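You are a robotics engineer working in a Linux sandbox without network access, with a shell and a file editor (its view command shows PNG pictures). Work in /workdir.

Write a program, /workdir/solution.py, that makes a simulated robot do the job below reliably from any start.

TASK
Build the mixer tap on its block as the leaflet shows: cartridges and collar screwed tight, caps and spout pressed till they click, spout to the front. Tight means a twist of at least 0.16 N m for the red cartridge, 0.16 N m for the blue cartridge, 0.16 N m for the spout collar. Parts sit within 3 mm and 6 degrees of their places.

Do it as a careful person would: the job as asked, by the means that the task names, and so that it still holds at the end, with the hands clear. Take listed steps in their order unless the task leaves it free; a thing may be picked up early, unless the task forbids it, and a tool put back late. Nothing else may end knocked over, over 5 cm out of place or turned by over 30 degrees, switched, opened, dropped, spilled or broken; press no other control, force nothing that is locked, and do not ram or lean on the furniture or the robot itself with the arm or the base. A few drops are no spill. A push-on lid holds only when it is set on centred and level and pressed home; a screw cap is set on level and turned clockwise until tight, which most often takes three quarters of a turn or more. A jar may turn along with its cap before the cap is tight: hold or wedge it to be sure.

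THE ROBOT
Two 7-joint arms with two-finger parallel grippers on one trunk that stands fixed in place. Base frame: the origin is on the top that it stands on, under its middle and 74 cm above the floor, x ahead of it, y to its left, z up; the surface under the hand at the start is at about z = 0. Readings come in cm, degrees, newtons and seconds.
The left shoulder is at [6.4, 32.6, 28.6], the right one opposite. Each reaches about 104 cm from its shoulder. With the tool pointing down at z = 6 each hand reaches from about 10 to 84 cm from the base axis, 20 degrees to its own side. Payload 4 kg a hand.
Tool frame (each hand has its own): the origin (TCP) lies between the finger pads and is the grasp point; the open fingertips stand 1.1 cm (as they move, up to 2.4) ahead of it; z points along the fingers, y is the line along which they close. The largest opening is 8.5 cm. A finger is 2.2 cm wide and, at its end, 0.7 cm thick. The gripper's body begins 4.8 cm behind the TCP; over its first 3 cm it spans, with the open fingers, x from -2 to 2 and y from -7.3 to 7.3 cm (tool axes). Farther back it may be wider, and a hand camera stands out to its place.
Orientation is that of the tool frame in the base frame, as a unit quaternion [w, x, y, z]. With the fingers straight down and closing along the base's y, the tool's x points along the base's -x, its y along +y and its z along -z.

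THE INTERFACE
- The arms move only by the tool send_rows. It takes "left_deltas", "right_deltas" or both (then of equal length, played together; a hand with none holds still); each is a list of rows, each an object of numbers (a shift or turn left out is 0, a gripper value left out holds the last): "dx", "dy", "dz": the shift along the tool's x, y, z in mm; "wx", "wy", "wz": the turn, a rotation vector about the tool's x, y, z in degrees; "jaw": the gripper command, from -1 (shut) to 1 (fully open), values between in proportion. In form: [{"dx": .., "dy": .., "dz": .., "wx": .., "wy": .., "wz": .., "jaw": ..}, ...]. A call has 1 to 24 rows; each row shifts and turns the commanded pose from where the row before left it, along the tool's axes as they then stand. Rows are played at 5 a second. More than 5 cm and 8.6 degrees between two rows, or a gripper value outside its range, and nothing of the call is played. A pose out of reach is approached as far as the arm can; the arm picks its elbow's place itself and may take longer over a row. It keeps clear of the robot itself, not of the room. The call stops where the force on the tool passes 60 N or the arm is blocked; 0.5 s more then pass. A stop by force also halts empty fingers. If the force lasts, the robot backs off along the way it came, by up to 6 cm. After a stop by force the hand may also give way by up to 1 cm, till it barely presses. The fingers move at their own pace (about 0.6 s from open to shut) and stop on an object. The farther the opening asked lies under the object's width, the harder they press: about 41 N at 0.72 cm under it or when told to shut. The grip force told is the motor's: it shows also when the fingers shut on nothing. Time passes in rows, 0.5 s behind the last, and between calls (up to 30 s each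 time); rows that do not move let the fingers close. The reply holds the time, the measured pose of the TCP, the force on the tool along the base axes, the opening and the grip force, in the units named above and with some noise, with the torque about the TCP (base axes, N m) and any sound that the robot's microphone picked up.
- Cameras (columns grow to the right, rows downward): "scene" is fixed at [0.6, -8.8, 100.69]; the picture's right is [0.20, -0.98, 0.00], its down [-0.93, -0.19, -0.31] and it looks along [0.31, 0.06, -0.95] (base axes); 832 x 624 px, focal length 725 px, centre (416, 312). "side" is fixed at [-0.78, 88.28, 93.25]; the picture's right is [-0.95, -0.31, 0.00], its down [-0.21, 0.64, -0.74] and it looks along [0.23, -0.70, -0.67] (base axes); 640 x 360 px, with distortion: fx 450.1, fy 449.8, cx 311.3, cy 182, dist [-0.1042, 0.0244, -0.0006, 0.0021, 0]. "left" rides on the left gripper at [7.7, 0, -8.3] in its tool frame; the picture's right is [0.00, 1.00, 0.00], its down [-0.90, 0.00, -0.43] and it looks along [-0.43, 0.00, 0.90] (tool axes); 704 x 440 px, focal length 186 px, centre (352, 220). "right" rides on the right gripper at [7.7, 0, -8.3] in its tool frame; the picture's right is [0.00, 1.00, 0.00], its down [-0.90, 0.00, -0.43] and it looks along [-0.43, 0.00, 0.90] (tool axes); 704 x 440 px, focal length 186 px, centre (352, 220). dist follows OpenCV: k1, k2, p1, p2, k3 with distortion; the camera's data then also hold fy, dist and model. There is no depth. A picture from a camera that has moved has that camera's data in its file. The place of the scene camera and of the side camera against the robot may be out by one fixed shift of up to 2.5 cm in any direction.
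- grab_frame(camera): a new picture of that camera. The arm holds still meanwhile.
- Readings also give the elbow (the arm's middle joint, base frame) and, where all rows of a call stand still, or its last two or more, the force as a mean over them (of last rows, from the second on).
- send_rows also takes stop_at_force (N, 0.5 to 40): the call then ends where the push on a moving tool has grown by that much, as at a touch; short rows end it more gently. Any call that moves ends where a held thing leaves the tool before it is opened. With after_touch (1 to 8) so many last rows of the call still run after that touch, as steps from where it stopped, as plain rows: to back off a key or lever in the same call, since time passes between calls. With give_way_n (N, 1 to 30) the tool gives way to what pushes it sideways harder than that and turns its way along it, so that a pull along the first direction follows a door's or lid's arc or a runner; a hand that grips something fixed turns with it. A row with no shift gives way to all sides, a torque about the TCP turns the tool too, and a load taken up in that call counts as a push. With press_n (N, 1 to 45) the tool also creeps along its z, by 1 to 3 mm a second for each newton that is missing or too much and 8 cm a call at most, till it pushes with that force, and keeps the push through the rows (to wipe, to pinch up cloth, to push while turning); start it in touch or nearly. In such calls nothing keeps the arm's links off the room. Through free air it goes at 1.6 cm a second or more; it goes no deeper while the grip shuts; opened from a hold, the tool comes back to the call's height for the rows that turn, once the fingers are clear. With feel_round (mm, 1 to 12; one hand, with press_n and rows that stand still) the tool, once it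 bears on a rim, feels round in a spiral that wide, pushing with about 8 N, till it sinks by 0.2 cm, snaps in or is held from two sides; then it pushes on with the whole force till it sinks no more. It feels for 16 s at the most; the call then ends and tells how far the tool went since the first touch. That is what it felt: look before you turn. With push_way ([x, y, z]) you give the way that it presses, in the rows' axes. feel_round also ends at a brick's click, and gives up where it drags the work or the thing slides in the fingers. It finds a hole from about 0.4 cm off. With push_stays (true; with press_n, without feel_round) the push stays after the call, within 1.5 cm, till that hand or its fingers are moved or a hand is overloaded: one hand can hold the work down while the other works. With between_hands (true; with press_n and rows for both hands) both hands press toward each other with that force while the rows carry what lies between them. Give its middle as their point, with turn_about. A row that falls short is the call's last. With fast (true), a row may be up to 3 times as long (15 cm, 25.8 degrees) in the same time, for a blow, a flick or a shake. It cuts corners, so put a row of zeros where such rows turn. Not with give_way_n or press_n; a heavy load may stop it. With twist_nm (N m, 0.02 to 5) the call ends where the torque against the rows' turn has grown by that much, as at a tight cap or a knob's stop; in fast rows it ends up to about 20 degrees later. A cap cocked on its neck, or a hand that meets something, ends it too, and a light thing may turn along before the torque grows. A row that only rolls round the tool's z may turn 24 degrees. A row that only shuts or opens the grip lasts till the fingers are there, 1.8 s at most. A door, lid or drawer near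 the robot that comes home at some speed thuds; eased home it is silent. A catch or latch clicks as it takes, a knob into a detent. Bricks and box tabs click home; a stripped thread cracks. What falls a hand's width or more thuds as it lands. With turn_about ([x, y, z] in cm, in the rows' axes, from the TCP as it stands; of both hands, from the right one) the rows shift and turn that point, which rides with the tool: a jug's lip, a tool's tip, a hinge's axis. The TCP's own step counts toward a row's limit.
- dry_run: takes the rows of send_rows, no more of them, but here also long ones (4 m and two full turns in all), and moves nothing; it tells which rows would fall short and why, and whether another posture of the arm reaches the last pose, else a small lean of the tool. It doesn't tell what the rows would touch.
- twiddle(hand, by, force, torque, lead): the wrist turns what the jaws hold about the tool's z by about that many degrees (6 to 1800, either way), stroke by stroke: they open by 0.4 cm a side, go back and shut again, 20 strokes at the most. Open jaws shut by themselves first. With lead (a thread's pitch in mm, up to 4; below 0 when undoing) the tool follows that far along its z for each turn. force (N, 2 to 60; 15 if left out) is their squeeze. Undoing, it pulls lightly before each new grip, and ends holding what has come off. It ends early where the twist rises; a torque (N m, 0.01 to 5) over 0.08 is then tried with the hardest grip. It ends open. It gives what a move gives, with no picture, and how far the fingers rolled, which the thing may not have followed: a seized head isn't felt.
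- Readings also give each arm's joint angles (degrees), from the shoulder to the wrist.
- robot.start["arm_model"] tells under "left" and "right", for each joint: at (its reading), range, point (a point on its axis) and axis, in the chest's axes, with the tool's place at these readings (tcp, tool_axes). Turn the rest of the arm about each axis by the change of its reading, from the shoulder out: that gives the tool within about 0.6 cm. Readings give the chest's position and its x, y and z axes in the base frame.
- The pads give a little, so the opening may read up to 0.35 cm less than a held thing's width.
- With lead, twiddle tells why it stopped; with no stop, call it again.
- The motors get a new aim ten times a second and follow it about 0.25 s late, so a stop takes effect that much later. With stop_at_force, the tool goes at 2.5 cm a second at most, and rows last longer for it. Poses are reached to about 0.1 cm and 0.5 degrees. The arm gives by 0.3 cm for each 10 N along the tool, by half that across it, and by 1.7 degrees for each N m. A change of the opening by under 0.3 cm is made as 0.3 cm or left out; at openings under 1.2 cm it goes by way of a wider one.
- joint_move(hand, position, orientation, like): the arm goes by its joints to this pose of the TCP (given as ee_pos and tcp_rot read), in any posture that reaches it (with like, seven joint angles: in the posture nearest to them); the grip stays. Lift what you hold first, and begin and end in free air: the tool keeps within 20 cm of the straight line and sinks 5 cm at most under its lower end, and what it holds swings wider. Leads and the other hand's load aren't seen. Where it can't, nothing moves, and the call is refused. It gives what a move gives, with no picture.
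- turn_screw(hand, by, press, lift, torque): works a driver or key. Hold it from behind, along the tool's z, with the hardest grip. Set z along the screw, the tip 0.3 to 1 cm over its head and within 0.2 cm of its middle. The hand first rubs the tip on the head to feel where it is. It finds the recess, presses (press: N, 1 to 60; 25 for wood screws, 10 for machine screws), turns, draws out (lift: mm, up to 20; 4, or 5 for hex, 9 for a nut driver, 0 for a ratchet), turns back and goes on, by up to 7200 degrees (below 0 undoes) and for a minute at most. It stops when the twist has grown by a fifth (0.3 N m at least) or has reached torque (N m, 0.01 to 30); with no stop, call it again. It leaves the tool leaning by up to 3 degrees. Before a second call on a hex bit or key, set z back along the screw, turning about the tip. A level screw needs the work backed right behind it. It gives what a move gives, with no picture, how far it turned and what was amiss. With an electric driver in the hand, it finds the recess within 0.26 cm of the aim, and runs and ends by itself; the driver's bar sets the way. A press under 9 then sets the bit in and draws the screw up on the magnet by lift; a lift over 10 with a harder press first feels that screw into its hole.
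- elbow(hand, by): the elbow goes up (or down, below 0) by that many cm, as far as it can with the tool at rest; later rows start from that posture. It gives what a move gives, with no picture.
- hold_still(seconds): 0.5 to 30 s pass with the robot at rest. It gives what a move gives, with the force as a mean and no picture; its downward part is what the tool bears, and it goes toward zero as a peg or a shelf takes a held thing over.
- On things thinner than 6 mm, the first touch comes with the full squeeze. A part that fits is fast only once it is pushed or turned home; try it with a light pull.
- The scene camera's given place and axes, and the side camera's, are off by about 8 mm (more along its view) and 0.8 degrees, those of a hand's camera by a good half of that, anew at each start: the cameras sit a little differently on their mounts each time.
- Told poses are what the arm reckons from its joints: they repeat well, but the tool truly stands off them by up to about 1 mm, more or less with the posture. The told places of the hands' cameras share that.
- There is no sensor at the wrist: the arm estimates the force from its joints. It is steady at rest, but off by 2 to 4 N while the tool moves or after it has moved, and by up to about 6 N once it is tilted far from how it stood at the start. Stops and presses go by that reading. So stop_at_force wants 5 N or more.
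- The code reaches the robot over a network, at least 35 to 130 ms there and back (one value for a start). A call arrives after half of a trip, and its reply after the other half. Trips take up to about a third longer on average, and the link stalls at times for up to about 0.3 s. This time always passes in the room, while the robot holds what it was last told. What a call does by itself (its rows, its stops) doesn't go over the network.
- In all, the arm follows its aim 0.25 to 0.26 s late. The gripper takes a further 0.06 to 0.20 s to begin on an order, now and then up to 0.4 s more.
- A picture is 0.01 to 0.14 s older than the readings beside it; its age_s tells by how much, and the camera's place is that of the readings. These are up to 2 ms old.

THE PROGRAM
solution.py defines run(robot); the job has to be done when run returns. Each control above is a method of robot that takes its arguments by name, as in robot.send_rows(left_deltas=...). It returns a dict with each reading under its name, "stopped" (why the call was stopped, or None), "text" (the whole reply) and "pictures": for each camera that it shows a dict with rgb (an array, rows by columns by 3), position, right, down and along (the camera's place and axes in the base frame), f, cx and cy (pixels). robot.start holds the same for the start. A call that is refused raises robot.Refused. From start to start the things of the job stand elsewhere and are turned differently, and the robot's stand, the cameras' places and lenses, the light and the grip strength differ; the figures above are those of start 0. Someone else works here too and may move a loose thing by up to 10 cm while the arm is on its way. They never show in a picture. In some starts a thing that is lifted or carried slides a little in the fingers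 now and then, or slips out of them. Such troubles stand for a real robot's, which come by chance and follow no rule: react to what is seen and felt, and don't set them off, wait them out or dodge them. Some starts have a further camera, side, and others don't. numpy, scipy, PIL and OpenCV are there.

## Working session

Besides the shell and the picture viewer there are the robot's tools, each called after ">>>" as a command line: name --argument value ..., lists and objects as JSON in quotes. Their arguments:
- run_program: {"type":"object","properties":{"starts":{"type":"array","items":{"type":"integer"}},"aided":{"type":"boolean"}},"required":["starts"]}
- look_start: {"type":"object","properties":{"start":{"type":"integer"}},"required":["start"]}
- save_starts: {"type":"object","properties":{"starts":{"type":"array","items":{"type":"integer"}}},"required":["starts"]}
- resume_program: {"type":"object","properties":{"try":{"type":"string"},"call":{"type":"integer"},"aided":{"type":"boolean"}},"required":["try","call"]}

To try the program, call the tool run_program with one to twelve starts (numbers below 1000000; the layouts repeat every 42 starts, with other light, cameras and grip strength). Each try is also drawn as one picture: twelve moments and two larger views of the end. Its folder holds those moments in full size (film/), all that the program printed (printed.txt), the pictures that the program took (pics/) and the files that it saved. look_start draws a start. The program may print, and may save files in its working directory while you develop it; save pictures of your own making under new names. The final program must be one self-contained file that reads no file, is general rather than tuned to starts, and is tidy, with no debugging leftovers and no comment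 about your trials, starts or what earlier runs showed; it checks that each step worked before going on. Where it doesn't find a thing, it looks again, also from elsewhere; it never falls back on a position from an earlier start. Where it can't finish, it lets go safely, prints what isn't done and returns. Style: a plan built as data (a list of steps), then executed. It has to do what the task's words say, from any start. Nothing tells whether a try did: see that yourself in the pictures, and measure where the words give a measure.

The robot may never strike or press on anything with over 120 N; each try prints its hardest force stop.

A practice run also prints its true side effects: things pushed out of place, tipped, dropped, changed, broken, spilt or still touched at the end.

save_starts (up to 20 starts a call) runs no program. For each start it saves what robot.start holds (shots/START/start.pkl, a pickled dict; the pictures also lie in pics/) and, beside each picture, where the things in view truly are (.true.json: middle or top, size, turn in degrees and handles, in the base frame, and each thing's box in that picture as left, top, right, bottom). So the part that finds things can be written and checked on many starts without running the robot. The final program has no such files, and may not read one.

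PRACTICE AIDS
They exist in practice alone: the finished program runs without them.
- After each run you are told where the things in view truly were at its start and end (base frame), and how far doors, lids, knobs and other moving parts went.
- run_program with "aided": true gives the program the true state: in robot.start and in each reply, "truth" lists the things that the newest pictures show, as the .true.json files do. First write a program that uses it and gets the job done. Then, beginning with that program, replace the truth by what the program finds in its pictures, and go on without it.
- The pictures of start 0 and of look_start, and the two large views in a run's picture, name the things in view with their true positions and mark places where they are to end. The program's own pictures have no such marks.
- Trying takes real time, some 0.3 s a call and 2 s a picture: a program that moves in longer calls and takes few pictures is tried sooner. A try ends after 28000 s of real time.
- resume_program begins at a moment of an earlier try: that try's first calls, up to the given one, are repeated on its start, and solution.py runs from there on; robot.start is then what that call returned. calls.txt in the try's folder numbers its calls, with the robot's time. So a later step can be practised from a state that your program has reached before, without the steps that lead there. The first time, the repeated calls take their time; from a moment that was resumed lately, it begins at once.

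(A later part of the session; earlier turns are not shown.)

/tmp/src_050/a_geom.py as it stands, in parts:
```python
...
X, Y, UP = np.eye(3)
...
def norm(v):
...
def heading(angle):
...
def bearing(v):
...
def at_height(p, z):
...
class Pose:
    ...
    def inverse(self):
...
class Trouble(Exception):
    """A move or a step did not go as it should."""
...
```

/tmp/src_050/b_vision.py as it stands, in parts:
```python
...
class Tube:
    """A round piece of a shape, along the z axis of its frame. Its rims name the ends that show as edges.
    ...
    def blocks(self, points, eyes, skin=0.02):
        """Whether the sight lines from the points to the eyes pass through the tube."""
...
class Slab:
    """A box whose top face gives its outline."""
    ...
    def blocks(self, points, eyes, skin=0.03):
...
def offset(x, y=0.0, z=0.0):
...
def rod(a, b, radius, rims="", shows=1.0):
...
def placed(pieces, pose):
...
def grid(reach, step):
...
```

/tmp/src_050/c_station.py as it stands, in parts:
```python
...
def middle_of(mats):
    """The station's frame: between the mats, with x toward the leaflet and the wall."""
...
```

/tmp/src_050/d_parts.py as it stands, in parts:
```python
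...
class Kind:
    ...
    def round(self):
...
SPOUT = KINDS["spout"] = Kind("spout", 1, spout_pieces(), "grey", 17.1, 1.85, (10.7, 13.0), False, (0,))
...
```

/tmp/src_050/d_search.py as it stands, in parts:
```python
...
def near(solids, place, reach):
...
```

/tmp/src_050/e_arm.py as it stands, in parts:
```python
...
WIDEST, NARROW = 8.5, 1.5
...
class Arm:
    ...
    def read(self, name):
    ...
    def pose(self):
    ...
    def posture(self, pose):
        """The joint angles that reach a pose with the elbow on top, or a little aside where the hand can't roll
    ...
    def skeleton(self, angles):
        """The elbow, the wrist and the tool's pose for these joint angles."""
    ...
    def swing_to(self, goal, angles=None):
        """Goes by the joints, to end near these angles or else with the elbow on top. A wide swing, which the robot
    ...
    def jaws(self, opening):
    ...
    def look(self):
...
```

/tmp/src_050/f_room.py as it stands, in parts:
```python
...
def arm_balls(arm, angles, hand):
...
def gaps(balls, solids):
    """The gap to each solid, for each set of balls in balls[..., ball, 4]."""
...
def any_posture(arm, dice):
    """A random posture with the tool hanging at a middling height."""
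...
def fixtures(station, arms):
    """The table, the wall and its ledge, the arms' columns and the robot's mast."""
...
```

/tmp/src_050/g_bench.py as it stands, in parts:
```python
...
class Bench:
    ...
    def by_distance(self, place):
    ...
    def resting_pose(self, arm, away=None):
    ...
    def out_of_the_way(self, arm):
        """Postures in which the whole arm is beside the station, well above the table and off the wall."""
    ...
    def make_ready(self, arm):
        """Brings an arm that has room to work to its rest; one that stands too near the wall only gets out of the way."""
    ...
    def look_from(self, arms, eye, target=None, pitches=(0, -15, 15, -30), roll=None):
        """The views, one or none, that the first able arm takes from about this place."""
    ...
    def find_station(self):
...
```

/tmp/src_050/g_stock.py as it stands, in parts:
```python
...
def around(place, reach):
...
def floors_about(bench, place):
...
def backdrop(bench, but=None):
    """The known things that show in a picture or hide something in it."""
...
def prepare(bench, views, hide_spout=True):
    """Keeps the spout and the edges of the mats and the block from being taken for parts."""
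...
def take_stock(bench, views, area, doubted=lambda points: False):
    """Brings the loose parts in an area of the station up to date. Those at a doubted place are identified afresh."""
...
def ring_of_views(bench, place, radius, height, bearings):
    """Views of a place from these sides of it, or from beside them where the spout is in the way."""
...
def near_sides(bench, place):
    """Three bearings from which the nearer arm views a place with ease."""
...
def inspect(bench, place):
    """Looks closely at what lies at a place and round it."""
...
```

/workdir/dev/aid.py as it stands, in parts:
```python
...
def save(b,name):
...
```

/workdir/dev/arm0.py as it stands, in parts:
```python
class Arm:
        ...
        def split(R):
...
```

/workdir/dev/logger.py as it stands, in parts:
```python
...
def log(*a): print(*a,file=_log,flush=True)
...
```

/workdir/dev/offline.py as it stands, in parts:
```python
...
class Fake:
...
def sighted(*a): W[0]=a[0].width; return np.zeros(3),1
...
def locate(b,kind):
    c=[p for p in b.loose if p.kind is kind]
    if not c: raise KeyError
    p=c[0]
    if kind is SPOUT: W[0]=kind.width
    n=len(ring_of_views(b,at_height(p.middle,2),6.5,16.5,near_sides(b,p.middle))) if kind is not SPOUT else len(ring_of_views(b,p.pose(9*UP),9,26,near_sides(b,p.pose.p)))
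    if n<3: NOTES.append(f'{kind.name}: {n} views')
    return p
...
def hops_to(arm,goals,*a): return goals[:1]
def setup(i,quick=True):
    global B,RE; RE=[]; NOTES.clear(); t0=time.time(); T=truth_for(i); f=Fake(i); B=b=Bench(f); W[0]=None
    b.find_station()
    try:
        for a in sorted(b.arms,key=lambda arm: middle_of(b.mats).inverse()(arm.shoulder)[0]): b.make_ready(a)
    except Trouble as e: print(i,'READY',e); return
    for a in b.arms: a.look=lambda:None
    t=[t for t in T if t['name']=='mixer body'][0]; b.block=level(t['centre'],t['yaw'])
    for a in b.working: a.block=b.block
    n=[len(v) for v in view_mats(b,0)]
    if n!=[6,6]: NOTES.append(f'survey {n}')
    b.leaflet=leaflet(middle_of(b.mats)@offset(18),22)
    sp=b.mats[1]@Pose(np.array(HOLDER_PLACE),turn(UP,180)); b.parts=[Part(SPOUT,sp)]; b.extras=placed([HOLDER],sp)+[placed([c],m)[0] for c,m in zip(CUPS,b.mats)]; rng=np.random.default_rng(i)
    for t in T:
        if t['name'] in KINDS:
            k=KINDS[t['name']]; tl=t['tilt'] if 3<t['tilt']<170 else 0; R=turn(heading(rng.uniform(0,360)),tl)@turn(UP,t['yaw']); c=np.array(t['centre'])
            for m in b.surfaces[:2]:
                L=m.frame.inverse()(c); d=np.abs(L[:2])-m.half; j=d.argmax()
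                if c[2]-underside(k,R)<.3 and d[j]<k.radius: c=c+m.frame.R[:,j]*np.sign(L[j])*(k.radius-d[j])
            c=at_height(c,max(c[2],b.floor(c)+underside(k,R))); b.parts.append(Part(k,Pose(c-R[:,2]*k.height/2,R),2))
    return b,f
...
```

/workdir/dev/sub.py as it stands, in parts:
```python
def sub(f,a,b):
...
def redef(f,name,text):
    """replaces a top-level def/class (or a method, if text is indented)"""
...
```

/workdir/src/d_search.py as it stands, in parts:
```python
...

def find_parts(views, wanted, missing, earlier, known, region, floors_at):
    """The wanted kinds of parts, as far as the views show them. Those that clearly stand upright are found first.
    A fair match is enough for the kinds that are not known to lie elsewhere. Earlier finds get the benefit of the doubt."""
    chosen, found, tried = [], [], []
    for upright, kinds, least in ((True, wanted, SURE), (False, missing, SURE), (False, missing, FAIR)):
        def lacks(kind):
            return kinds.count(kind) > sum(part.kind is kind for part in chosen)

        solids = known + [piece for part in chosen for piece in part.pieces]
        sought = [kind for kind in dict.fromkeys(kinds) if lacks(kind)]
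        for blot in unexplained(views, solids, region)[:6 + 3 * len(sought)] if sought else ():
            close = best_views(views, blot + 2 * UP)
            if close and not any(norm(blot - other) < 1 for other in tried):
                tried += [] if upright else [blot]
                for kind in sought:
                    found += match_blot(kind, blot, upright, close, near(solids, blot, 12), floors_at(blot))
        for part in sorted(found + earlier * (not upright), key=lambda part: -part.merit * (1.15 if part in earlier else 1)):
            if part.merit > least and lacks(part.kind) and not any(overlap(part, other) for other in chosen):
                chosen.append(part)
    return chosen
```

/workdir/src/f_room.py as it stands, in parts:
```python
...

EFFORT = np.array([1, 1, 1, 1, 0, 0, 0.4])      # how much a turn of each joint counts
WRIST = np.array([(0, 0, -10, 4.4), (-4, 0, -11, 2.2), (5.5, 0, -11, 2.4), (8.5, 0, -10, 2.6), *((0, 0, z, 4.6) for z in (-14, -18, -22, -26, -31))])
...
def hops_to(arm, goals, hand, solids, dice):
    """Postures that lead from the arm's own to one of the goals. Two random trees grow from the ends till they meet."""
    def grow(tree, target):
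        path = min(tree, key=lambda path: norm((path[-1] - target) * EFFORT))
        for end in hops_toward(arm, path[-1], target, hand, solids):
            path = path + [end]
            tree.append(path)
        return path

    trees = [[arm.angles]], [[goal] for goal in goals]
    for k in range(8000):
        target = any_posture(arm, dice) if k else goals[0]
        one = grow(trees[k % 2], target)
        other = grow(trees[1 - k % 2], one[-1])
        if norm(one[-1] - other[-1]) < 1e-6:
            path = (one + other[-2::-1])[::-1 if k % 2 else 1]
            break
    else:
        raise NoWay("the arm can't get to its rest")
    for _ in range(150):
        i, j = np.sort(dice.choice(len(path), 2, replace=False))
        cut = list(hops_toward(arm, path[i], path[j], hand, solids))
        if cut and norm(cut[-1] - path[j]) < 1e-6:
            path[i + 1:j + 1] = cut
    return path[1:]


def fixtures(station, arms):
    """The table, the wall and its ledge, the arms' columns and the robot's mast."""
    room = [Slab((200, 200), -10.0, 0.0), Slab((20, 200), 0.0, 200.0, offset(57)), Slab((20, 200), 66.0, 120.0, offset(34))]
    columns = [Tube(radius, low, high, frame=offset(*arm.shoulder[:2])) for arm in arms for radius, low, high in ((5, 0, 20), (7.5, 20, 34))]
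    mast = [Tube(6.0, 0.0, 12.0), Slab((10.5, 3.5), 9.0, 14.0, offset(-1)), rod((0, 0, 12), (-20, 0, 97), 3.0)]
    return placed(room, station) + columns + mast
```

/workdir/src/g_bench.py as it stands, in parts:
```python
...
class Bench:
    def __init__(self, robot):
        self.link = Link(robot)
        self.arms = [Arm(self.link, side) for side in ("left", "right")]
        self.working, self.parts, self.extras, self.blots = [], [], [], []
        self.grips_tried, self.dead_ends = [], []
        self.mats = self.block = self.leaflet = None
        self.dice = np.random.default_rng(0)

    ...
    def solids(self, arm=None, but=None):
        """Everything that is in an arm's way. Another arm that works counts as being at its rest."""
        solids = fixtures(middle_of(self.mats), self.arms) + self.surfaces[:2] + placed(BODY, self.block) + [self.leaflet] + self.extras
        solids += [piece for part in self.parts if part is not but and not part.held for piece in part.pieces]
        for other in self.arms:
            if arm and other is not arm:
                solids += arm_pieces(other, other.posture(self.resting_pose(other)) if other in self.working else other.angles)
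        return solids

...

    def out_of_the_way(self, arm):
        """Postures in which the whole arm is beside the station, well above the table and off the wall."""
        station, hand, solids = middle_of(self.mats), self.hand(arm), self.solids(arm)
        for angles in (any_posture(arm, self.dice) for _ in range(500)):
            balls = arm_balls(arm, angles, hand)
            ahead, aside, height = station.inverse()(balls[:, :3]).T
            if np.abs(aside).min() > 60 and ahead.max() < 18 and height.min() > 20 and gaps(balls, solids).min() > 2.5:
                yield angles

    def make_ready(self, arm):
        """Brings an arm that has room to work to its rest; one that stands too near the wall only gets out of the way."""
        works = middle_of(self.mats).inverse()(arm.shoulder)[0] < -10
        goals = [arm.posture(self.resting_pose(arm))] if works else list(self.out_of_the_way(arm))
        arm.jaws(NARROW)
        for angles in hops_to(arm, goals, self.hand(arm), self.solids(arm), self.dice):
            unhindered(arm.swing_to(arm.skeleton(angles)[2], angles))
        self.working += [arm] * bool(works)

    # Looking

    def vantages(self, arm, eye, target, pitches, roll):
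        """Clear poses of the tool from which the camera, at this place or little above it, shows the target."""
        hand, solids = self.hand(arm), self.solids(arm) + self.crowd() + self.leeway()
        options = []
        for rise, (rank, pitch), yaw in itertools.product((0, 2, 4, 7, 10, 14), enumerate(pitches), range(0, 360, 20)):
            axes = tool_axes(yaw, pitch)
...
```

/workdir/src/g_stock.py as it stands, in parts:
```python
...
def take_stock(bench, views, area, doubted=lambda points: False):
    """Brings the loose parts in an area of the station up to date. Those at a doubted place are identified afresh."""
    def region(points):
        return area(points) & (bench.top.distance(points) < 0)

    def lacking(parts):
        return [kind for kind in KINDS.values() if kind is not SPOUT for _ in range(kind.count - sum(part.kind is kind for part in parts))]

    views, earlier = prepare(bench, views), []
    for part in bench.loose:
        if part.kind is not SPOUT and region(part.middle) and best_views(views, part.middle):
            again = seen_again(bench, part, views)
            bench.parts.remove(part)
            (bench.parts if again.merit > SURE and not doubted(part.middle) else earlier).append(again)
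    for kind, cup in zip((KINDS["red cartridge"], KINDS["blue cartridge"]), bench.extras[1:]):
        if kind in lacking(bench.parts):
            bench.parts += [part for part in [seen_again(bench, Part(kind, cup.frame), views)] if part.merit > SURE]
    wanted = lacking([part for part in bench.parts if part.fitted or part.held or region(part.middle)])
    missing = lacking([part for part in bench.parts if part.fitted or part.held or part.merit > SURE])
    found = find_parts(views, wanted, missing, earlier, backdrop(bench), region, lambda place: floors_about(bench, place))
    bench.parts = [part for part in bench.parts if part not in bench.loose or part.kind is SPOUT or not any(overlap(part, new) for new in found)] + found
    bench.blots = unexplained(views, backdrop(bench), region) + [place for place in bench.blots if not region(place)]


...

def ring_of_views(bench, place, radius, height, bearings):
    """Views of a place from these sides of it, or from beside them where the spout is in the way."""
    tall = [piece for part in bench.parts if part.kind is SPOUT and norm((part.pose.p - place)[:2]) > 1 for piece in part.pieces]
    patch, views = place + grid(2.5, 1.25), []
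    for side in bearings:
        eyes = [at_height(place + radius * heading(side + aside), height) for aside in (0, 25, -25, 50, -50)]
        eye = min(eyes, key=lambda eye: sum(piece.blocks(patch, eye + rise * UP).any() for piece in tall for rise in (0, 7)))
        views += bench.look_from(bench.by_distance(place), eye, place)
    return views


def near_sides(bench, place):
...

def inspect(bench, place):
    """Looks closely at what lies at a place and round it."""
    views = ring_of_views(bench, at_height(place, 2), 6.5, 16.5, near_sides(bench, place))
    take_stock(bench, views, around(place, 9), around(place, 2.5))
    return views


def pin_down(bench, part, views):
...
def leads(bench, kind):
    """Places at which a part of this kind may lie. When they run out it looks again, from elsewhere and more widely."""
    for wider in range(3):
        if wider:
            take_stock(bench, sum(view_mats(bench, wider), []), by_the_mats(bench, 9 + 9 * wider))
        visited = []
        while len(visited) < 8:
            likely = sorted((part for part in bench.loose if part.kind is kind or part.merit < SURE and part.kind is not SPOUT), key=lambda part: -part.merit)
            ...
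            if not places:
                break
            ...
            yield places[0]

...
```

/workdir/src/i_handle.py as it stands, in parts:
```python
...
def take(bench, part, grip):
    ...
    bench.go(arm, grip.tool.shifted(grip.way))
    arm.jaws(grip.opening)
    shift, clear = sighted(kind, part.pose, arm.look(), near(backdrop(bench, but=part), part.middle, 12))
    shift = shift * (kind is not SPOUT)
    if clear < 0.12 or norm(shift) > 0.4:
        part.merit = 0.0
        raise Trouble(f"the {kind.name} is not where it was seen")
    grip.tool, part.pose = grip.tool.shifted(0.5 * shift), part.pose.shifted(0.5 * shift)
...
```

```bash
cd /workdir; sed -n 848,885p runs/050_start132/log.txt | cut -c1-200; grep -n "^take\|sighted" runs/050_start132/log.txt | tail -20 | cut -c1-160; grep -n "^stock" runs/050_start132/log.txt | head -3
```

```text
STEP blue index cap blue t 1405.5 cpu 132
715 l joint  t 1409.2 [47.33, 34.0, 22.44] F [-1.2, -0.1, -3.0] Tz -0.08 o 1.16 0 q [ -1  19   1 100   0  61  -2] 
716 l joint  t 1412.3 [24.33, 59.23, 24.04] F [0.0, 0.3, -1.1] Tz -0.08 o 1.16 0 q [-52   6   3 113   0  61   1] 
717 r joint  t 1419.6 [23.66, -43.79, 12.17] F [0.8, 1.9, -0.1] Tz 0.14 o 1.48 0 q [-34   7  -3 143   1  30 130] 
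718 pic inspect 16.0 -35.0 774_right.png
stock 718 1s blots 3
719 r send_  t 1422.2 [23.65, -43.82, 13.77] F [-0.8, 1.8, -1.7] Tz -0.01 o 1.48 0 
720 r joint  t 1425.3 [22.59, -40.17, 18.95] F [-0.1, -0.4, -1.5] Tz 0.02 o 1.48 0 q [  1 -11  -1 143  20  48  84] 
721 pic pin 16.0 -35.1 777_right.png
REARRANGE blue index cap
take spout collar right [ 18.   -36.83   3.06] tilt 84 tool 44 hold [-0.87  0.    2.72] cost 1.7 | true None
722 r joint  t 1434.6 [18.01, -38.36, 13.81] F [-0.3, 1.7, -0.3] Tz 0.11 o 1.48 0 q [-66  28   1 134 -19  61  -8] 
723 r send_  t 1435.7 [17.98, -38.33, 7.8] F [2.0, 1.0, 1.4] Tz 0.25 o 1.48 0 
724 r send_  t 1436.9 [17.96, -38.38, 7.8] F [1.2, 2.1, 1.0] Tz 0.16 o 5.37 0 
725 pic take spout collar 781_right.png
  sighted [-0.1   0.79] 0.08
TROUBLE in take : the spout collar is not where it was seen
STEP blue index cap blue t 1436.9 cpu 139
726 r send_  t 1438.7 [17.95, -38.41, 16.77] F [0.7, 1.5, -0.3] Tz 0.14 o 5.37 0 
727 r send_  t 1439.9 [17.95, -38.4, 16.77] F [-0.8, 2.0, 0.7] Tz -0.04 o 1.48 0 
728 r joint  t 1448.3 [23.71, -43.98, 13.68] F [-0.6, 1.7, 0.0] Tz 0.14 o 1.48 0 q [-39   4  -7 141   0  34 132] 
729 r send_  t 1449.1 [23.73, -43.96, 12.18] F [-1.4, 1.7, 0.3] Tz 0.1 o 1.48 0 
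730 pic inspect 16.0 -35.0 787_right.png
stock 730 0s blots 3
731 r send_  t 1451.6 [23.69, -43.9, 15.23] F [0.8, 0.8, -1.2] Tz 0.05 o 1.48 0 
732 r joint  t 1454.7 [22.71, -40.16, 19.01] F [-1.1, 0.5, -0.8] Tz 0.02 o 1.48 0 q [  2 -11   0 143  20  48  85] 
733 pic pin 16.0 -35.1 790_right.png
REARRANGE blue index cap
take spout collar right [ 17.6  -36.41   3.07] tilt 86 tool 46 hold [0.87 0.   2.72] cost 2.2 | true None
734 r joint  t 1465.5 [17.51, -40.55, 11.2] F [0.7, 1.5, 0.3] Tz 0.14 o 1.48 0 q [-92  39 -30 130  -4  56 152] 
735 r send_  t 1466.6 [17.45, -40.45, 6.73] F [-0.8, 1.0, 0.6] Tz 0.03 o 1.48 0 
736 r send_  t 1467.8 [17.45, -40.45, 6.74] F [-0.2, 0.7, 1.0] Tz 0.07 o 5.37 0 
737 pic take spout collar 794_right.png
  sighted [-0.73 -0.27] 0.25
TROUBLE in take : the spout collar is not where it was seen
STEP blue index cap blue t 1467.8 cpu 147
738 r send_  t 1469.8 [17.48, -40.53, 15.74] F [1.1, 0.7, -0.1] Tz 0.17 o 5.37 0 
739 r send_  t 1470.9 [17.48, -40.53, 15.72] F [1.1, 0.6, -0.1] Tz 0.18 o 1.48 0 
858:take spout collar right [ 18.   -36.83   3.06] tilt 84 tool 44 hold [-0.87  0.    2.72] cost 1.7 | true None
863:  sighted [-0.1   0.79] 0.08
876:take spout collar right [ 17.6  -36.41   3.07] tilt 86 tool 46 hold [0.87 0.   2.72] cost 2.2 | true None
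881:  sighted [-0.73 -0.27] 0.25
893:take spout collar right [ 17.61 -36.39   3.07] tilt 86 tool 36 hold [-1.03  0.    2.62] cost 2.6 | true None
898:  sighted [-0.24 -0.37] 0.12
907:take spout collar right [ 18.26 -36.37   3.05] tilt 84 tool 44 hold [0.87 0.   2.72] cost 2.7 | true None
913:  sighted [ 0.55 -0.63] 0.38
925:take blue index cap right [ 16.02 -35.05   1.65] tilt 0 tool 30 hold [ 1.   -0.    2.69] cost 3.0 | true None
930:  sighted [-0.83 -0.34] 0.0
940:take blue index cap right [ 16.01 -35.05   1.65] tilt 0 tool 30 hold [ 1.   -0.    2.69] cost 3.6 | true None
946:  sighted [-0.83 -0.34] 0.0
957:take blue index cap right [ 15.96 -35.07   1.65] tilt 0 tool 30 hold [ 1.   -0.    2.69] cost 4.3 | true None
963:  sighted [-0.83 -0.34] 0.0
974:take blue index cap right [ 15.95 -35.07   1.65] tilt 0 tool 30 hold [ 1.   -0.    2.69] cost 4.8 | true None
980:  sighted [-0.83 -0.34] 0.0
994:take blue index cap right [ 16.01 -35.05   1.65] tilt 0 tool 30 hold [1.   0.   2.89] cost 6.2 | true None
999:  sighted [-0.83 -0.34] 0.0
1010:take spout collar right [ 17.96 -36.43   3.02] tilt 86 tool 46 hold [-0.87  0.    2.72] cost 3.0 | true None
1016:  sighted [-0.1  -0.13] 0.14
81:stock 80 25s blots 0
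91:stock 87 5s blots 0
125:stock 116 1s blots 0
```

View /workdir/runs/050_start132/film.png

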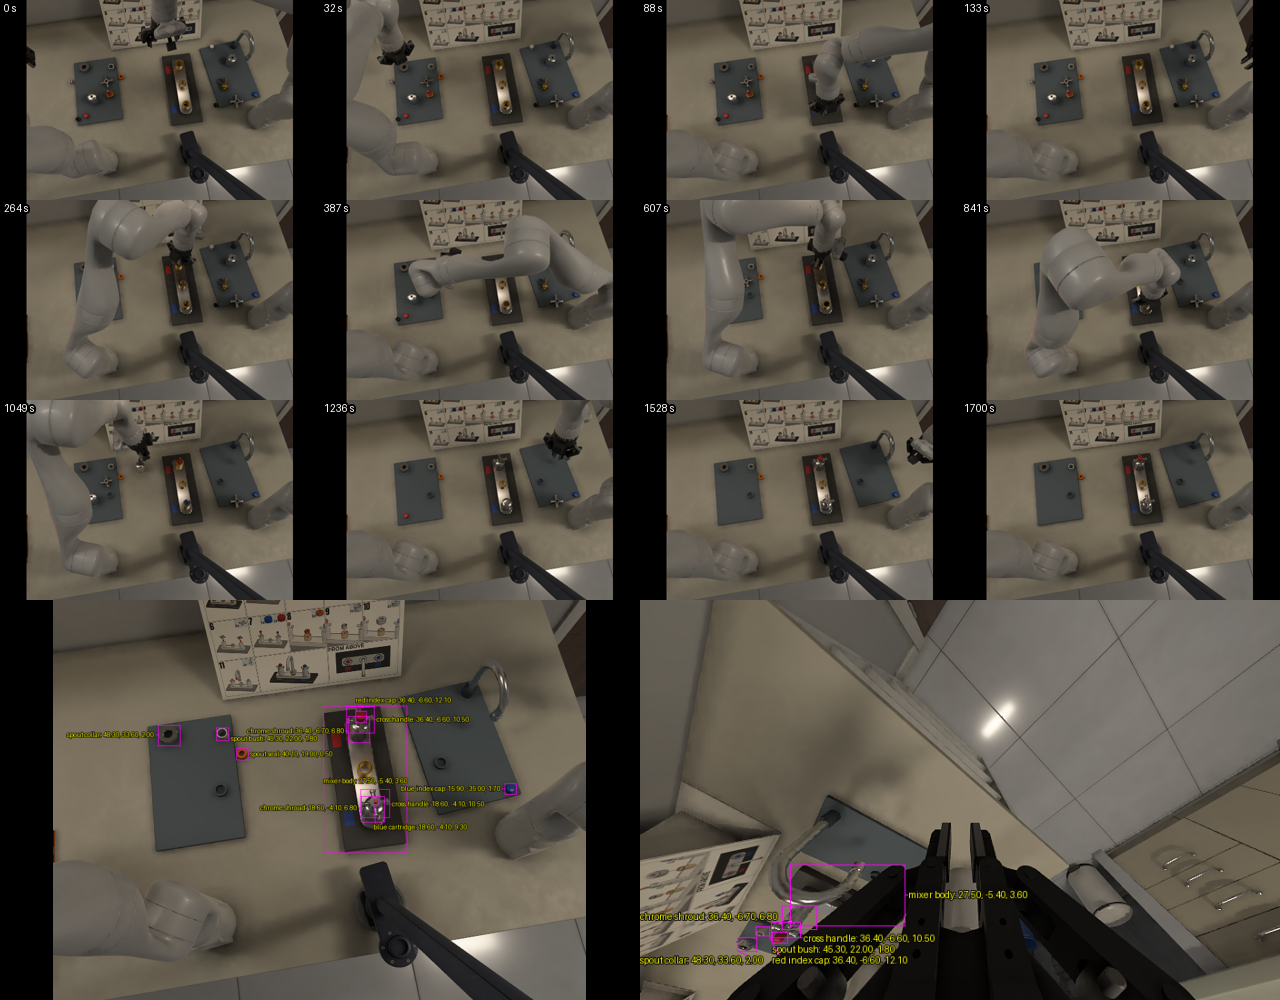

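```bash
cd /workdir; n=$(grep -n "STEP blue index" runs/034_start6/log.txt | head -1 | cut -d: -f1); sed -n "$n,+22p" runs/034_start6/log.txt | cut -c1-170; sed -n 915,932p runs/050_start132/log.txt | cut -c1-170; python3 -c "
from PIL import Image
import re
L=open('runs/050_start132/log.txt').read().split('\n')
f=[l.split()[-1] for l in L[915:932] if ' pic ' in l]
f=['774_right.png','777_right.png','781_right.png',f[-1]]
im=Image.new('RGB',(1408,880))
for k,x in enumerate(f): im.paste(Image.open('runs/050_start132/pics/'+x),(704*(k%2),440*(k//2)))
im.save('/tmp/v.png')"
```

```text
STEP blue index cap blue t 1512.5 cpu 142
740 l joint  t 1515.9 [16.38, 18.9, 12.51] F [-2.0, -3.8, -1.2] Tz -0.15 o 1.15 0 q [ 60  13  -2 137   7  44  13] 
741 pic inspect 23.6 12.8 800_left.png
742 l joint  t 1519.5 [18.27, 7.95, 11.97] F [-3.0, 0.3, -1.6] Tz -0.12 o 1.15 0 q [ 51  20   1 126 -17  44 -37] 
743 l send_  t 1520.2 [18.3, 7.84, 10.47] F [-3.6, -2.3, -0.8] Tz -0.18 o 1.15 0 
744 pic inspect 23.6 12.8 803_left.png
745 l joint  t 1523.7 [26.04, 8.42, 10.52] F [0.0, 0.1, 0.9] Tz -0.08 o 1.15 0 q [ 39  18   1 135 -36  23 -85] 
746 pic inspect 23.6 12.8 805_left.png
stock 746 0s cap1.8 blots 4
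take blue index cap left [23.68 12.61  0.65] tilt 0 tool 0 hold [0.   0.   2.73] cost 0.2 | true [23.7, 12.7, 0.7] tilt 0 yaw -148.0 z [0.0, 1.3]
747 l send_  t 1526.8 [26.04, 8.43, 12.26] F [1.7, -3.1, -0.4] Tz -0.12 o 1.15 0 
748 l joint  t 1530.1 [23.65, 12.59, 12.29] F [-0.6, -1.6, -0.1] Tz 0.01 o 1.15 0 q [ 48  14   0 133   0  33 -39] 
749 l send_  t 1531.3 [23.65, 12.62, 6.25] F [-1.8, -0.5, 1.0] Tz -0.03 o 1.15 0 
750 l send_  t 1532.5 [23.64, 12.63, 6.26] F [-1.1, -1.1, 0.8] Tz -0.06 o 3.44 0 
751 pic take blue index cap 810_left.png
  sighted [0.   0.03] 0.64
752 l send_ {'stop_at_force': 7} t 1535.4 [23.72, 12.57, 2.73] F [-0.3, 0.0, -0.4] Tz 0.09 o 3.44 0 
753 l send_  t 1537.1 [23.72, 12.57, 2.73] F [-0.5, 0.0, -0.2] Tz 0.08 o 2.07 40 
754 l send_  t 1538.7 [23.65, 12.62, 7.25] F [1.2, -0.5, 0.5] Tz -0.07 o 2.07 39 
755 l send_  t 1539.8 [23.68, 12.62, 13.21] F [-0.7, 0.1, -0.5] Tz -0.07 o 2.07 40 
756 l joint  t 1541.7 [18.46, -4.23, 17.95] F [-1.0, -1.3, -2.6] Tz 0.03 o 2.07 40 q [ 70  20  -2 108   1  53 -34] 
757 pic over blue index cap 816_left.png
  true in hand (array([ 0.06, -0.04, -0.03]), 0)
STEP blue index cap blue t 1520.6 cpu 163
758 r send_  t 1522.5 [18.21, -37.93, 16.84] F [0.0, 1.9, -1.0] Tz 0.16 o 5.37 0 
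759 r send_  t 1523.6 [18.22, -37.91, 16.76] F [0.1, 1.9, -1.4] Tz 0.16 o 1.48 0 
760 r joint  t 1527.8 [26.18, -42.99, 12.21] F [-0.3, 0.1, -1.5] Tz 0.04 o 1.48 0 q [-28   9  -2 140   0  31 146] 
761 pic inspect 16.0 -35.1 819_right.png
stock 761 1s blots 3
762 r send_  t 1530.8 [26.17, -43.02, 18.23] F [0.5, 1.4, -1.0] Tz -0.01 o 1.48 0 
763 r joint  t 1534.7 [22.5, -39.91, 18.93] F [0.7, 0.5, -1.1] Tz -0.01 o 1.48 0 q [  2 -11  -1 143  20  48  84] 
764 pic pin 15.6 -35.1 822_right.png
REARRANGE blue index cap
take blue index cap right [ 16.02 -35.05   1.65] tilt 0 tool 30 hold [ 1.   -0.    2.69] cost 3.0 | true None
765 r joint  t 1542.8 [16.32, -35.34, 16.32] F [-0.2, 0.3, -0.4] Tz 0.16 o 1.48 0 q [-27  12   2 136  -6  62  -6] 
766 r send_  t 1544.4 [16.33, -35.33, 7.31] F [-1.3, 1.0, 0.1] Tz 0.22 o 1.48 0 
767 r send_  t 1545.4 [16.33, -35.33, 7.31] F [-1.3, 0.9, -0.1] Tz 0.22 o 3.36 0 
768 pic take blue index cap 826_right.png
  sighted [-0.83 -0.34] 0.0
TROUBLE in take : the blue index cap is not where it was seen
STEP blue index cap blue t 1545.4 cpu 169
```

View /tmp/v.png

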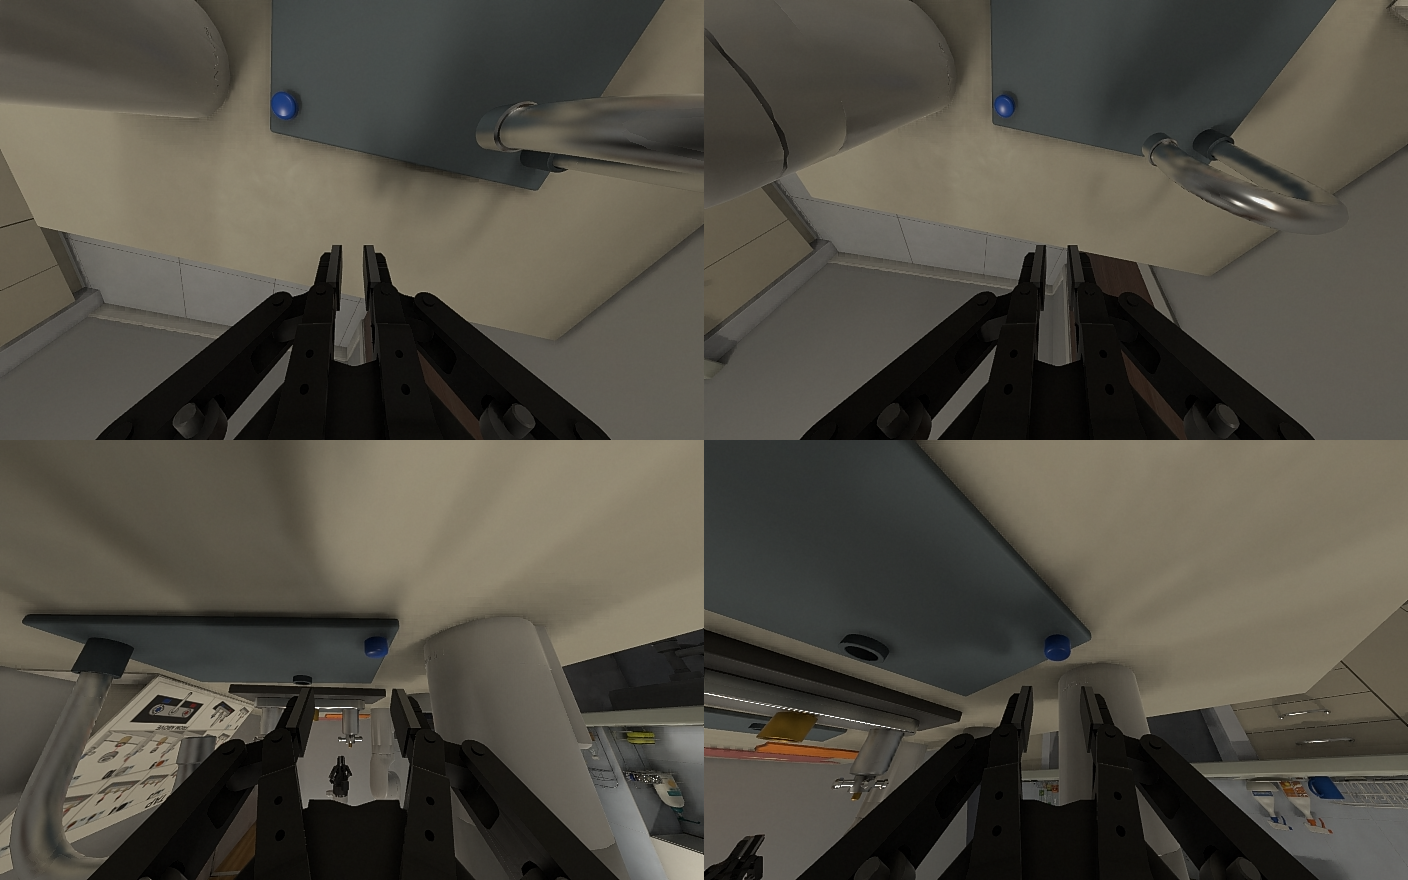

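```bash
cd /workdir; python3 - <<'EOF'
exec(open('dev/sub.py').read())
# ledge
redef('f_room','fixtures','''def fixtures(station, arms):
    """The table, the wall and its ledge, the arms' columns and the robot's mast."""
    columns = [Tube(radius, low, high, frame=offset(*arm.shoulder[:2])) for arm in arms for radius, low, high in ((5, 0, 20), (7.5, 20, 34))]
    mast = [Tube(6.0, 0.0, 12.0), Slab((10.5, 3.5), 9.0, 14.0, offset(-1)), rod((0, 0, 12), (-20, 0, 97), 3.0)]
    return placed([TABLE, WALL, LEDGE], station) + columns + mast
''')
sub('f_room','EFFORT = np.array','''TABLE, WALL, LEDGE = Slab((200, 200), -10.0, 0.0), Slab((20, 200), 0.0, 200.0, offset(57)), Slab((20, 200), 66.0, 120.0, offset(34))
EFFORT = np.array''')
redef('g_bench','out_of_the_way','''    def out_of_the_way(self, arm, solids):
        """Postures in which the whole arm is beside the station, well above the table and off the wall."""
        station, hand = middle_of(self.mats), self.hand(arm)
        for angles in (any_posture(arm, self.dice) for _ in range(800)):
            balls = arm_balls(arm, angles, hand)
            ahead, aside, height = station.inverse()(balls[:, :3]).T
            if np.abs(aside).min() > 60 and ahead.max() < 18 and height.min() > 20 and gaps(balls, solids).min() > 2.5:
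                yield angles
''')
redef('g_bench','make_ready','''    def make_ready(self, arm):
        """Brings an arm that has room to work to its rest; one that stands too near the wall only gets out of the way.
        The station is known only roughly as yet, so the ledge is given a wide berth, and a wider one after any touch."""
        station = middle_of(self.mats)
        works, solids = station.inverse()(arm.shoulder)[0] < -10, self.solids(arm) + placed([LEDGE], station @ offset(-self.berth))
        goals = [arm.posture(self.resting_pose(arm))] if works else list(self.out_of_the_way(arm, solids))
        arm.jaws(NARROW)
        for angles in hops_to(arm, goals, self.hand(arm), solids, self.dice):
            before = arm.pose, arm.angles
            reply = arm.swing_to(arm.skeleton(angles)[2], angles)
            if reply["stopped"] or "leant" in reply["text"]:
                self.berth += 2
                arm.swing_to(*before)
                raise Trouble("the arm has met something")
        self.working += [arm] * bool(works)
''')
sub('g_bench','''        self.grips_tried, self.dead_ends = [], []
''','''        self.grips_tried, self.dead_ends, self.misses = [], [], []
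        self.berth = 6.0
''')
sub('f_room','''    for k in range(8000):
''','''    for k in range(8000 if goals else 0):
''')
# views
redef('g_stock','ring_of_views','''def ring_of_views(bench, place, radius, height, bearings):
    """Views of a place from these sides of it, or from beside them or farther off where something is in the way."""
    tall = [piece for part in bench.parts if part.kind is SPOUT and norm((part.pose.p - place)[:2]) > 1 for piece in part.pieces]
    patch, views = place + grid(2.5, 1.25), []
    for side in bearings:
        eyes = [at_height(place + (radius + out) * heading(side + aside), height) for out in (0, 5) for aside in (0, 25, -25, 50, -50)]
        eyes = [eye for eye in eyes if not any(around(eye, 3.5)(view.eye) for view in views)]
        eyes.sort(key=lambda eye: sum(piece.blocks(patch, eye + rise * UP).any() for piece in tall for rise in (0, 7)))
        views += next(filter(None, (bench.look_from(bench.by_distance(place), eye, place) for eye in eyes)), [])
    return views
''')
redef('g_stock','inspect','''def inspect(bench, place):
    """Looks closely at what lies at a place and round it; from other sides where the hand has reached there in vain."""
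    aside = (0, 35, -35)[sum(around(place, 5)(miss.middle) for miss in bench.misses) % 3]
    views = ring_of_views(bench, at_height(place, 2), 6.5, 16.5, near_sides(bench, place) + aside)
    take_stock(bench, views, around(place, 9), around(place, 2.5))
    return views
''')
sub('g_stock','''    views, earlier = prepare(bench, views), []
''','''    def credit(part):
        misses = sum(miss.kind is part.kind and norm(miss.middle - part.middle) < 1.2 for miss in bench.misses)
        return part.merit * 0.8 ** misses

    views, earlier = prepare(bench, views), []
''')
sub('g_stock','''Those at a doubted place are identified afresh."""''','''Those at a doubted place are identified afresh.
    A match counts for less where the hand has reached for its like in vain."""''')
sub('g_stock','region, lambda place: floors_about(bench, place))','region, lambda place: floors_about(bench, place), credit)')
sub('d_search','known, region, floors_at):','known, region, floors_at, credit):')
sub('d_search','''key=lambda part: -part.merit * (1.15 if part in earlier else 1)):
            if part.merit > least''','''key=lambda part: -credit(part) * (1.15 if part in earlier else 1)):
            if credit(part) > least''')
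sub('g_stock','''        if wider:
''','''        if wider:
            bench.misses.clear()
''')
# take
sub('i_handle','''    shift, clear = sighted(kind, part.pose, arm.look(), near(backdrop(bench, but=part), part.middle, 12))
    shift = shift * (kind is not SPOUT)
    if clear < 0.12 or norm(shift) > 0.4:
        part.merit = 0.0
''','''    view, screens = arm.look(), near(backdrop(bench, but=part), part.middle, 12)
    shift, clear = sighted(kind, part.pose, view, screens)
    if clear < 0.12:
        shift, clear = sighted(kind, part.pose, view, [])
    shift = shift * (kind is not SPOUT)
    if clear < 0.12 or norm(shift) > 0.4:
        part.merit = 0.0
        bench.misses.append(replace(part))
''')
sub('i_handle','''        arm.jaws(grip.opening)
        raise Trouble''','''        arm.jaws(grip.opening)
        bench.misses.append(replace(part))
        raise Trouble''')
EOF
sed -n 40,80p dev/offline.py | cut -c1-260; cat dev/base.py | cut -c1-200 | head -40
```

```text
    if n<3: NOTES.append(f'{kind.name}: {n} views')
    return p
_re=rearrange
_sd=set_down
def set_down(b,a,t):
    p=a.load; o=p.middle; h=a.hold; _sd(b,a,t)
    if os.environ.get('V'): print('  moved',p.kind.name,a.side,o,'->',p.middle,'pitch',round(np.degrees(np.arctan2(h.axis[0],-h.axis[2]))))
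_tr=Bench.travel
def _travel(s,a,g):
    try: _tr(s,a,g)
    except NoWay:
        if os.environ.get('V') and a.posture(g) is not None:
            S=s.solids(a)+s.crowd(); h=s.hand(a); o=[]
            for z in (12,19,26):
                q=[a.posture(Pose(at_height(P.p,max(z,P.p[2])),P.R)) for P in (a.aim,g)]
                if q[0] is None or q[1] is None: o.append([x is None for x in q]); continue
                G=gaps(sweep(a,*q,h),S); k,j=np.unravel_index(G.argmin(),G.shape); o.append((round(float(G.min()),1),int(k),S[k].frame.p.round(0).tolist(),f'{j}/{G.shape[1]}'))
            print('  noway',a.side,a.aim.p.round(0),g.p.round(0),o)
        raise
Bench.travel=_travel
def rearrange(b,p,t): RE.append(p.kind.name.split()[-1][:3]+'*'*int(p.tilt>3)); return _re(b,p,t)
_h=hops_to
def hops_to(arm,goals,*a): return goals[:1]
def setup(i,quick=True):
    global B,RE; RE=[]; NOTES.clear(); t0=time.time(); T=truth_for(i); f=Fake(i); B=b=Bench(f); W[0]=None
    b.find_station()
    try:
        for a in sorted(b.arms,key=lambda arm: middle_of(b.mats).inverse()(arm.shoulder)[0]): b.make_ready(a)
    except Trouble as e: print(i,'READY',e); return
    for a in b.arms: a.look=lambda:None
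    t=[t for t in T if t['name']=='mixer body'][0]; b.block=level(t['centre'],t['yaw'])
    for a in b.working: a.block=b.block
    n=[len(v) for v in view_mats(b,0)]
    if n!=[6,6]: NOTES.append(f'survey {n}')
    b.leaflet=leaflet(middle_of(b.mats)@offset(18),22)
    sp=b.mats[1]@Pose(np.array(HOLDER_PLACE),turn(UP,180)); b.parts=[Part(SPOUT,sp)]; b.extras=placed([HOLDER],sp)+[placed([c],m)[0] for c,m in zip(CUPS,b.mats)]; rng=np.random.default_rng(i)
    for t in T:
        if t['name'] in KINDS:
            k=KINDS[t['name']]; tl=t['tilt'] if 3<t['tilt']<170 else 0; R=turn(heading(rng.uniform(0,360)),tl)@turn(UP,t['yaw']); c=np.array(t['centre'])
            for m in b.surfaces[:2]:
                L=m.frame.inverse()(c); d=np.abs(L[:2])-m.half; j=d.argmax()
import sys; sys.tracebacklimit=-4 and 12
import os, sys, json, pickle, time, glob
os.environ['OPENBLAS_NUM_THREADS']='1'
sys.path.insert(0,'/workdir/dev')
for _f in sorted(glob.glob('/workdir/src/*.py')):
    exec(compile(open(_f).read(),_f,'exec'))
from sheet import sheet
np.set_printoptions(precision=2,suppress=True,linewidth=200)
def load_views(run,pick=lambda d:True,mounts={}):
    out=[]
    for d in pickle.load(open(f'/workdir/runs/{run}/views.pkl','rb')):
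        if not pick(d): continue
        d=dict(d); d['rgb']=cv2.imread(f"/workdir/data/{run}/{d['file']}")[...,::-1].copy()
        v=View(d,Pose(*d['tool']) if 'tool' in d else None,d.get('opening'),mounts.get(d['cam'])); v.meta={k:x for k,x in d.items() if k!='rgb'}; out.append(v)
    return out
def draw(view,items,centre=None,half=60,zoom=4,gain=1.0,mask=True):
    im=np.clip(view.rgb[...,::-1].astype('f')*gain,0,255).astype(np.uint8)
    if mask: im[...,1][(view.free==0)&(cv2.dilate(view.free,np.ones((3,3)))>0)]=160
    c=np.round(view.project(centre)).astype(int) if centre is not None else np.array(im.shape[1::-1])//2
    hw=(half,half) if np.isscalar(half) else half
    o=c-hw
    M=np.float32([[zoom,0,-(o[0]-.5)*zoom-.5],[0,zoom,-(o[1]-.5)*zoom-.5]])
    im=cv2.warpAffine(im,M,(int(2*hw[0]*zoom),int(2*hw[1]*zoom)),flags=cv2.INTER_CUBIC)
    for k,(pieces,pose,*rest) in enumerate(items):
        _,uv,_,_=outline(pieces,pose,view,0.2,*rest)
        for p in uv@M[:,:2].T+M[:,2]:
            cv2.circle(im,(int(p[0]*8),int(p[1]*8)),7,[(0,255,0),(255,0,255),(0,255,255)][k%3],-1,cv2.LINE_AA,3)
    return im
def tru(run): return json.load(open(f'/workdir/runs/{run}/truth.json'))
from scipy.spatial import cKDTree
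def at(x,y=0,z=0): return Pose(np.array([x,y,z],float),np.eye(3))
def vec_pose(v): return Pose(np.array(v[:3],float),cv2.Rodrigues(np.radians(np.array(v[3:6],float)))[0])
def icp(build,x0,reaches=(5,3,2,1.5,1.2),prior=None,quiet=False):
    """build(x) -> list of (pieces, pose, view); fits x to the edges"""
    x=np.array(x0,float)
    for reach in reaches:
        obs=[]
        for pieces,pose,v in build(x):
            _,uv,n,w=outline(pieces,pose,v,0.15); o,c=edge_offsets(v,uv,n,reach); k=c>0.3
            obs.append((uv[k]+o[k,None]*n[k],n[k],np.sqrt(c*w)[k]))
```

>>> save_starts --starts '[87,171,213,255,297,77,119,161,203,245]'

```text
shots/87: start.pkl, pics/000_scene.true.json, pics/000_right.true.json, pics/000_left.true.json, pics/000_side.true.json
shots/171: start.pkl, pics/000_scene.true.json, pics/000_right.true.json, pics/000_left.true.json, pics/000_side.true.json
shots/213: start.pkl, pics/000_scene.true.json, pics/000_right.true.json, pics/000_left.true.json, pics/000_side.true.json
shots/255: start.pkl, pics/000_scene.true.json, pics/000_right.true.json, pics/000_left.true.json, pics/000_side.true.json
shots/297: start.pkl, pics/000_scene.true.json, pics/000_right.true.json, pics/000_left.true.json, pics/000_side.true.json
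shots/77: start.pkl, pics/000_scene.true.json, pics/000_right.true.json, pics/000_left.true.json, pics/000_side.true.json
shots/119: start.pkl, pics/000_scene.true.json, pics/000_right.true.json, pics/000_left.true.json, pics/000_side.true.json
shots/161: start.pkl, pics/000_scene.true.json, pics/000_right.true.json, pics/000_left.true.json, pics/000_side.true.json
shots/203: start.pkl, pics/000_scene.true.json, pics/000_right.true.json, pics/000_left.true.json, pics/000_side.true.json
shots/245: start.pkl, pics/000_scene.true.json, pics/000_right.true.json, pics/000_left.true.json, pics/000_side.true.json
```

```bash
cd /workdir; cat > dev/e41.py <<'EOF'
exec(open('/workdir/dev/offline.py').read().split("def truth_for")[0])
np.set_printoptions(precision=1,suppress=True,linewidth=200)
for i in map(int,sys.argv[1].split()):
    B=b=Bench(Fake(i)); b.find_station(); S=middle_of(b.mats); out=[]
    for a in sorted(b.arms,key=lambda arm: S.inverse()(arm.shoulder)[0]):
        P=[a.angles]; f=a.swing_to
        def g(goal,angles=None,f=f): P.append(angles); return f(goal,angles)
        a.swing_to=g; t=time.time()
        try: b.make_ready(a)
        except Trouble as e: out.append(f'FAIL {e}')
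        G=[gaps(arm_balls(a,q,b.hand(a)),placed([LEDGE],S))[0] for q in P]
        out.append(f"{a.side[0]} sh {S.inverse()(a.shoulder)[0]:.1f} hops {len(P)-1} {time.time()-t:.0f}s ledge {np.array(G[:4])} min {min(G[1:] or [0]):.1f}")
    print(i,'yaw',round(bearing(S.R[:,0])),*out,sep=' | ',flush=True)
EOF
(timeout 500 python3 dev/e41.py "129 3 45 87 171 213 255 297" > /tmp/a.txt 2>&1 & timeout 500 python3 dev/e41.py "35 77 119 161 203 245 8" > /tmp/b.txt 2>&1; wait; cat /tmp/a.txt /tmp/b.txt | cut -c1-220)
```

```text
129 | yaw | 34 | r sh -33.4 hops 4 1s ledge [20.9 26.9 33.  37.9] min 26.9 | l sh 3.5 hops 16 28s ledge [ 2.4  4.5  7.  10. ] min 3.6
3 | yaw | 36 | r sh -31.9 hops 3 1s ledge [19.5 30.  35.6 38.5] min 30.0 | l sh 6.9 hops 17 19s ledge [-0.3  2.3  5.4  9. ] min 2.3
45 | yaw | 36 | r sh -32.6 hops 4 1s ledge [26.7 30.1 34.1 38.4] min 30.1 | l sh 6.2 hops 20 41s ledge [0.9 6.6 6.2 5.8] min 4.6
87 | yaw | 36 | r sh -33.0 hops 4 1s ledge [22.8 28.6 34.1 37.7] min 28.6 | l sh 5.8 hops 14 16s ledge [1.  3.7 5.7 8. ] min 3.7
171 | yaw | 36 | r sh -32.7 hops 3 1s ledge [26.  33.4 37.5 39.3] min 33.4 | l sh 6.1 hops 21 16s ledge [ 2.9 10.3 10.3  9.7] min 4.0
213 | yaw | 38 | r sh -32.4 hops 5 1s ledge [21.5 26.3 31.1 35.5] min 26.3 | l sh 8.2 hops 14 23s ledge [-1.1  4.9  7.9  8.4] min 4.0
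255 | yaw | 38 | r sh -31.8 hops 3 1s ledge [25.5 32.7 36.6 38.5] min 32.7 | FAIL the arm can't get to its rest | l sh 8.8 hops 0 31s ledge [1.9] min 0.0
297 | yaw | 36 | r sh -33.3 hops 5 1s ledge [18.2 24.  30.1 35. ] min 24.0 | l sh 5.5 hops 17 38s ledge [ 1.1  8.6 10.8 10. ] min 4.5
35 | yaw | 48 | r sh -32.5 hops 5 1s ledge [26.6 30.9 33.8 36.5] min 30.9 | l sh 16.5 hops 12 9s ledge [1.  2.3 5.2 8.2] min 2.3
77 | yaw | 46 | r sh -33.4 hops 3 1s ledge [28.5 34.8 39.2 40.8] min 34.8 | l sh 14.0 hops 16 4s ledge [0.8 3.3 3.3 4. ] min 3.3
119 | yaw | 46 | r sh -33.4 hops 3 1s ledge [31.4 35.8 39.  40.8] min 35.8 | l sh 14.1 hops 12 2s ledge [0.4 1.9 3.9 9.5] min 1.9
161 | yaw | 46 | r sh -33.8 hops 3 1s ledge [25.6 33.3 38.9 41.2] min 33.3 | l sh 13.7 hops 10 3s ledge [1.6 3.1 4.7 9.1] min 3.1
203 | yaw | 46 | r sh -33.0 hops 4 1s ledge [28.5 33.1 38.2 39.3] min 33.1 | l sh 14.4 hops 12 3s ledge [-0.5  1.1  2.5  8.7] min 1.1
245 | yaw | 46 | r sh -33.1 hops 3 1s ledge [35.3 38.2 39.9 40.4] min 38.2 | l sh 14.4 hops 10 6s ledge [-1.1 -0.1  6.4 11.1] min -0.1
8 | yaw | -8 | l sh -30.9 hops 10 1s ledge [ 1.5  5.4 11.6 16.6] min 5.4 | r sh -21.7 hops 5 1s ledge [3.  4.5 8.1 5.7] min 4.5
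```

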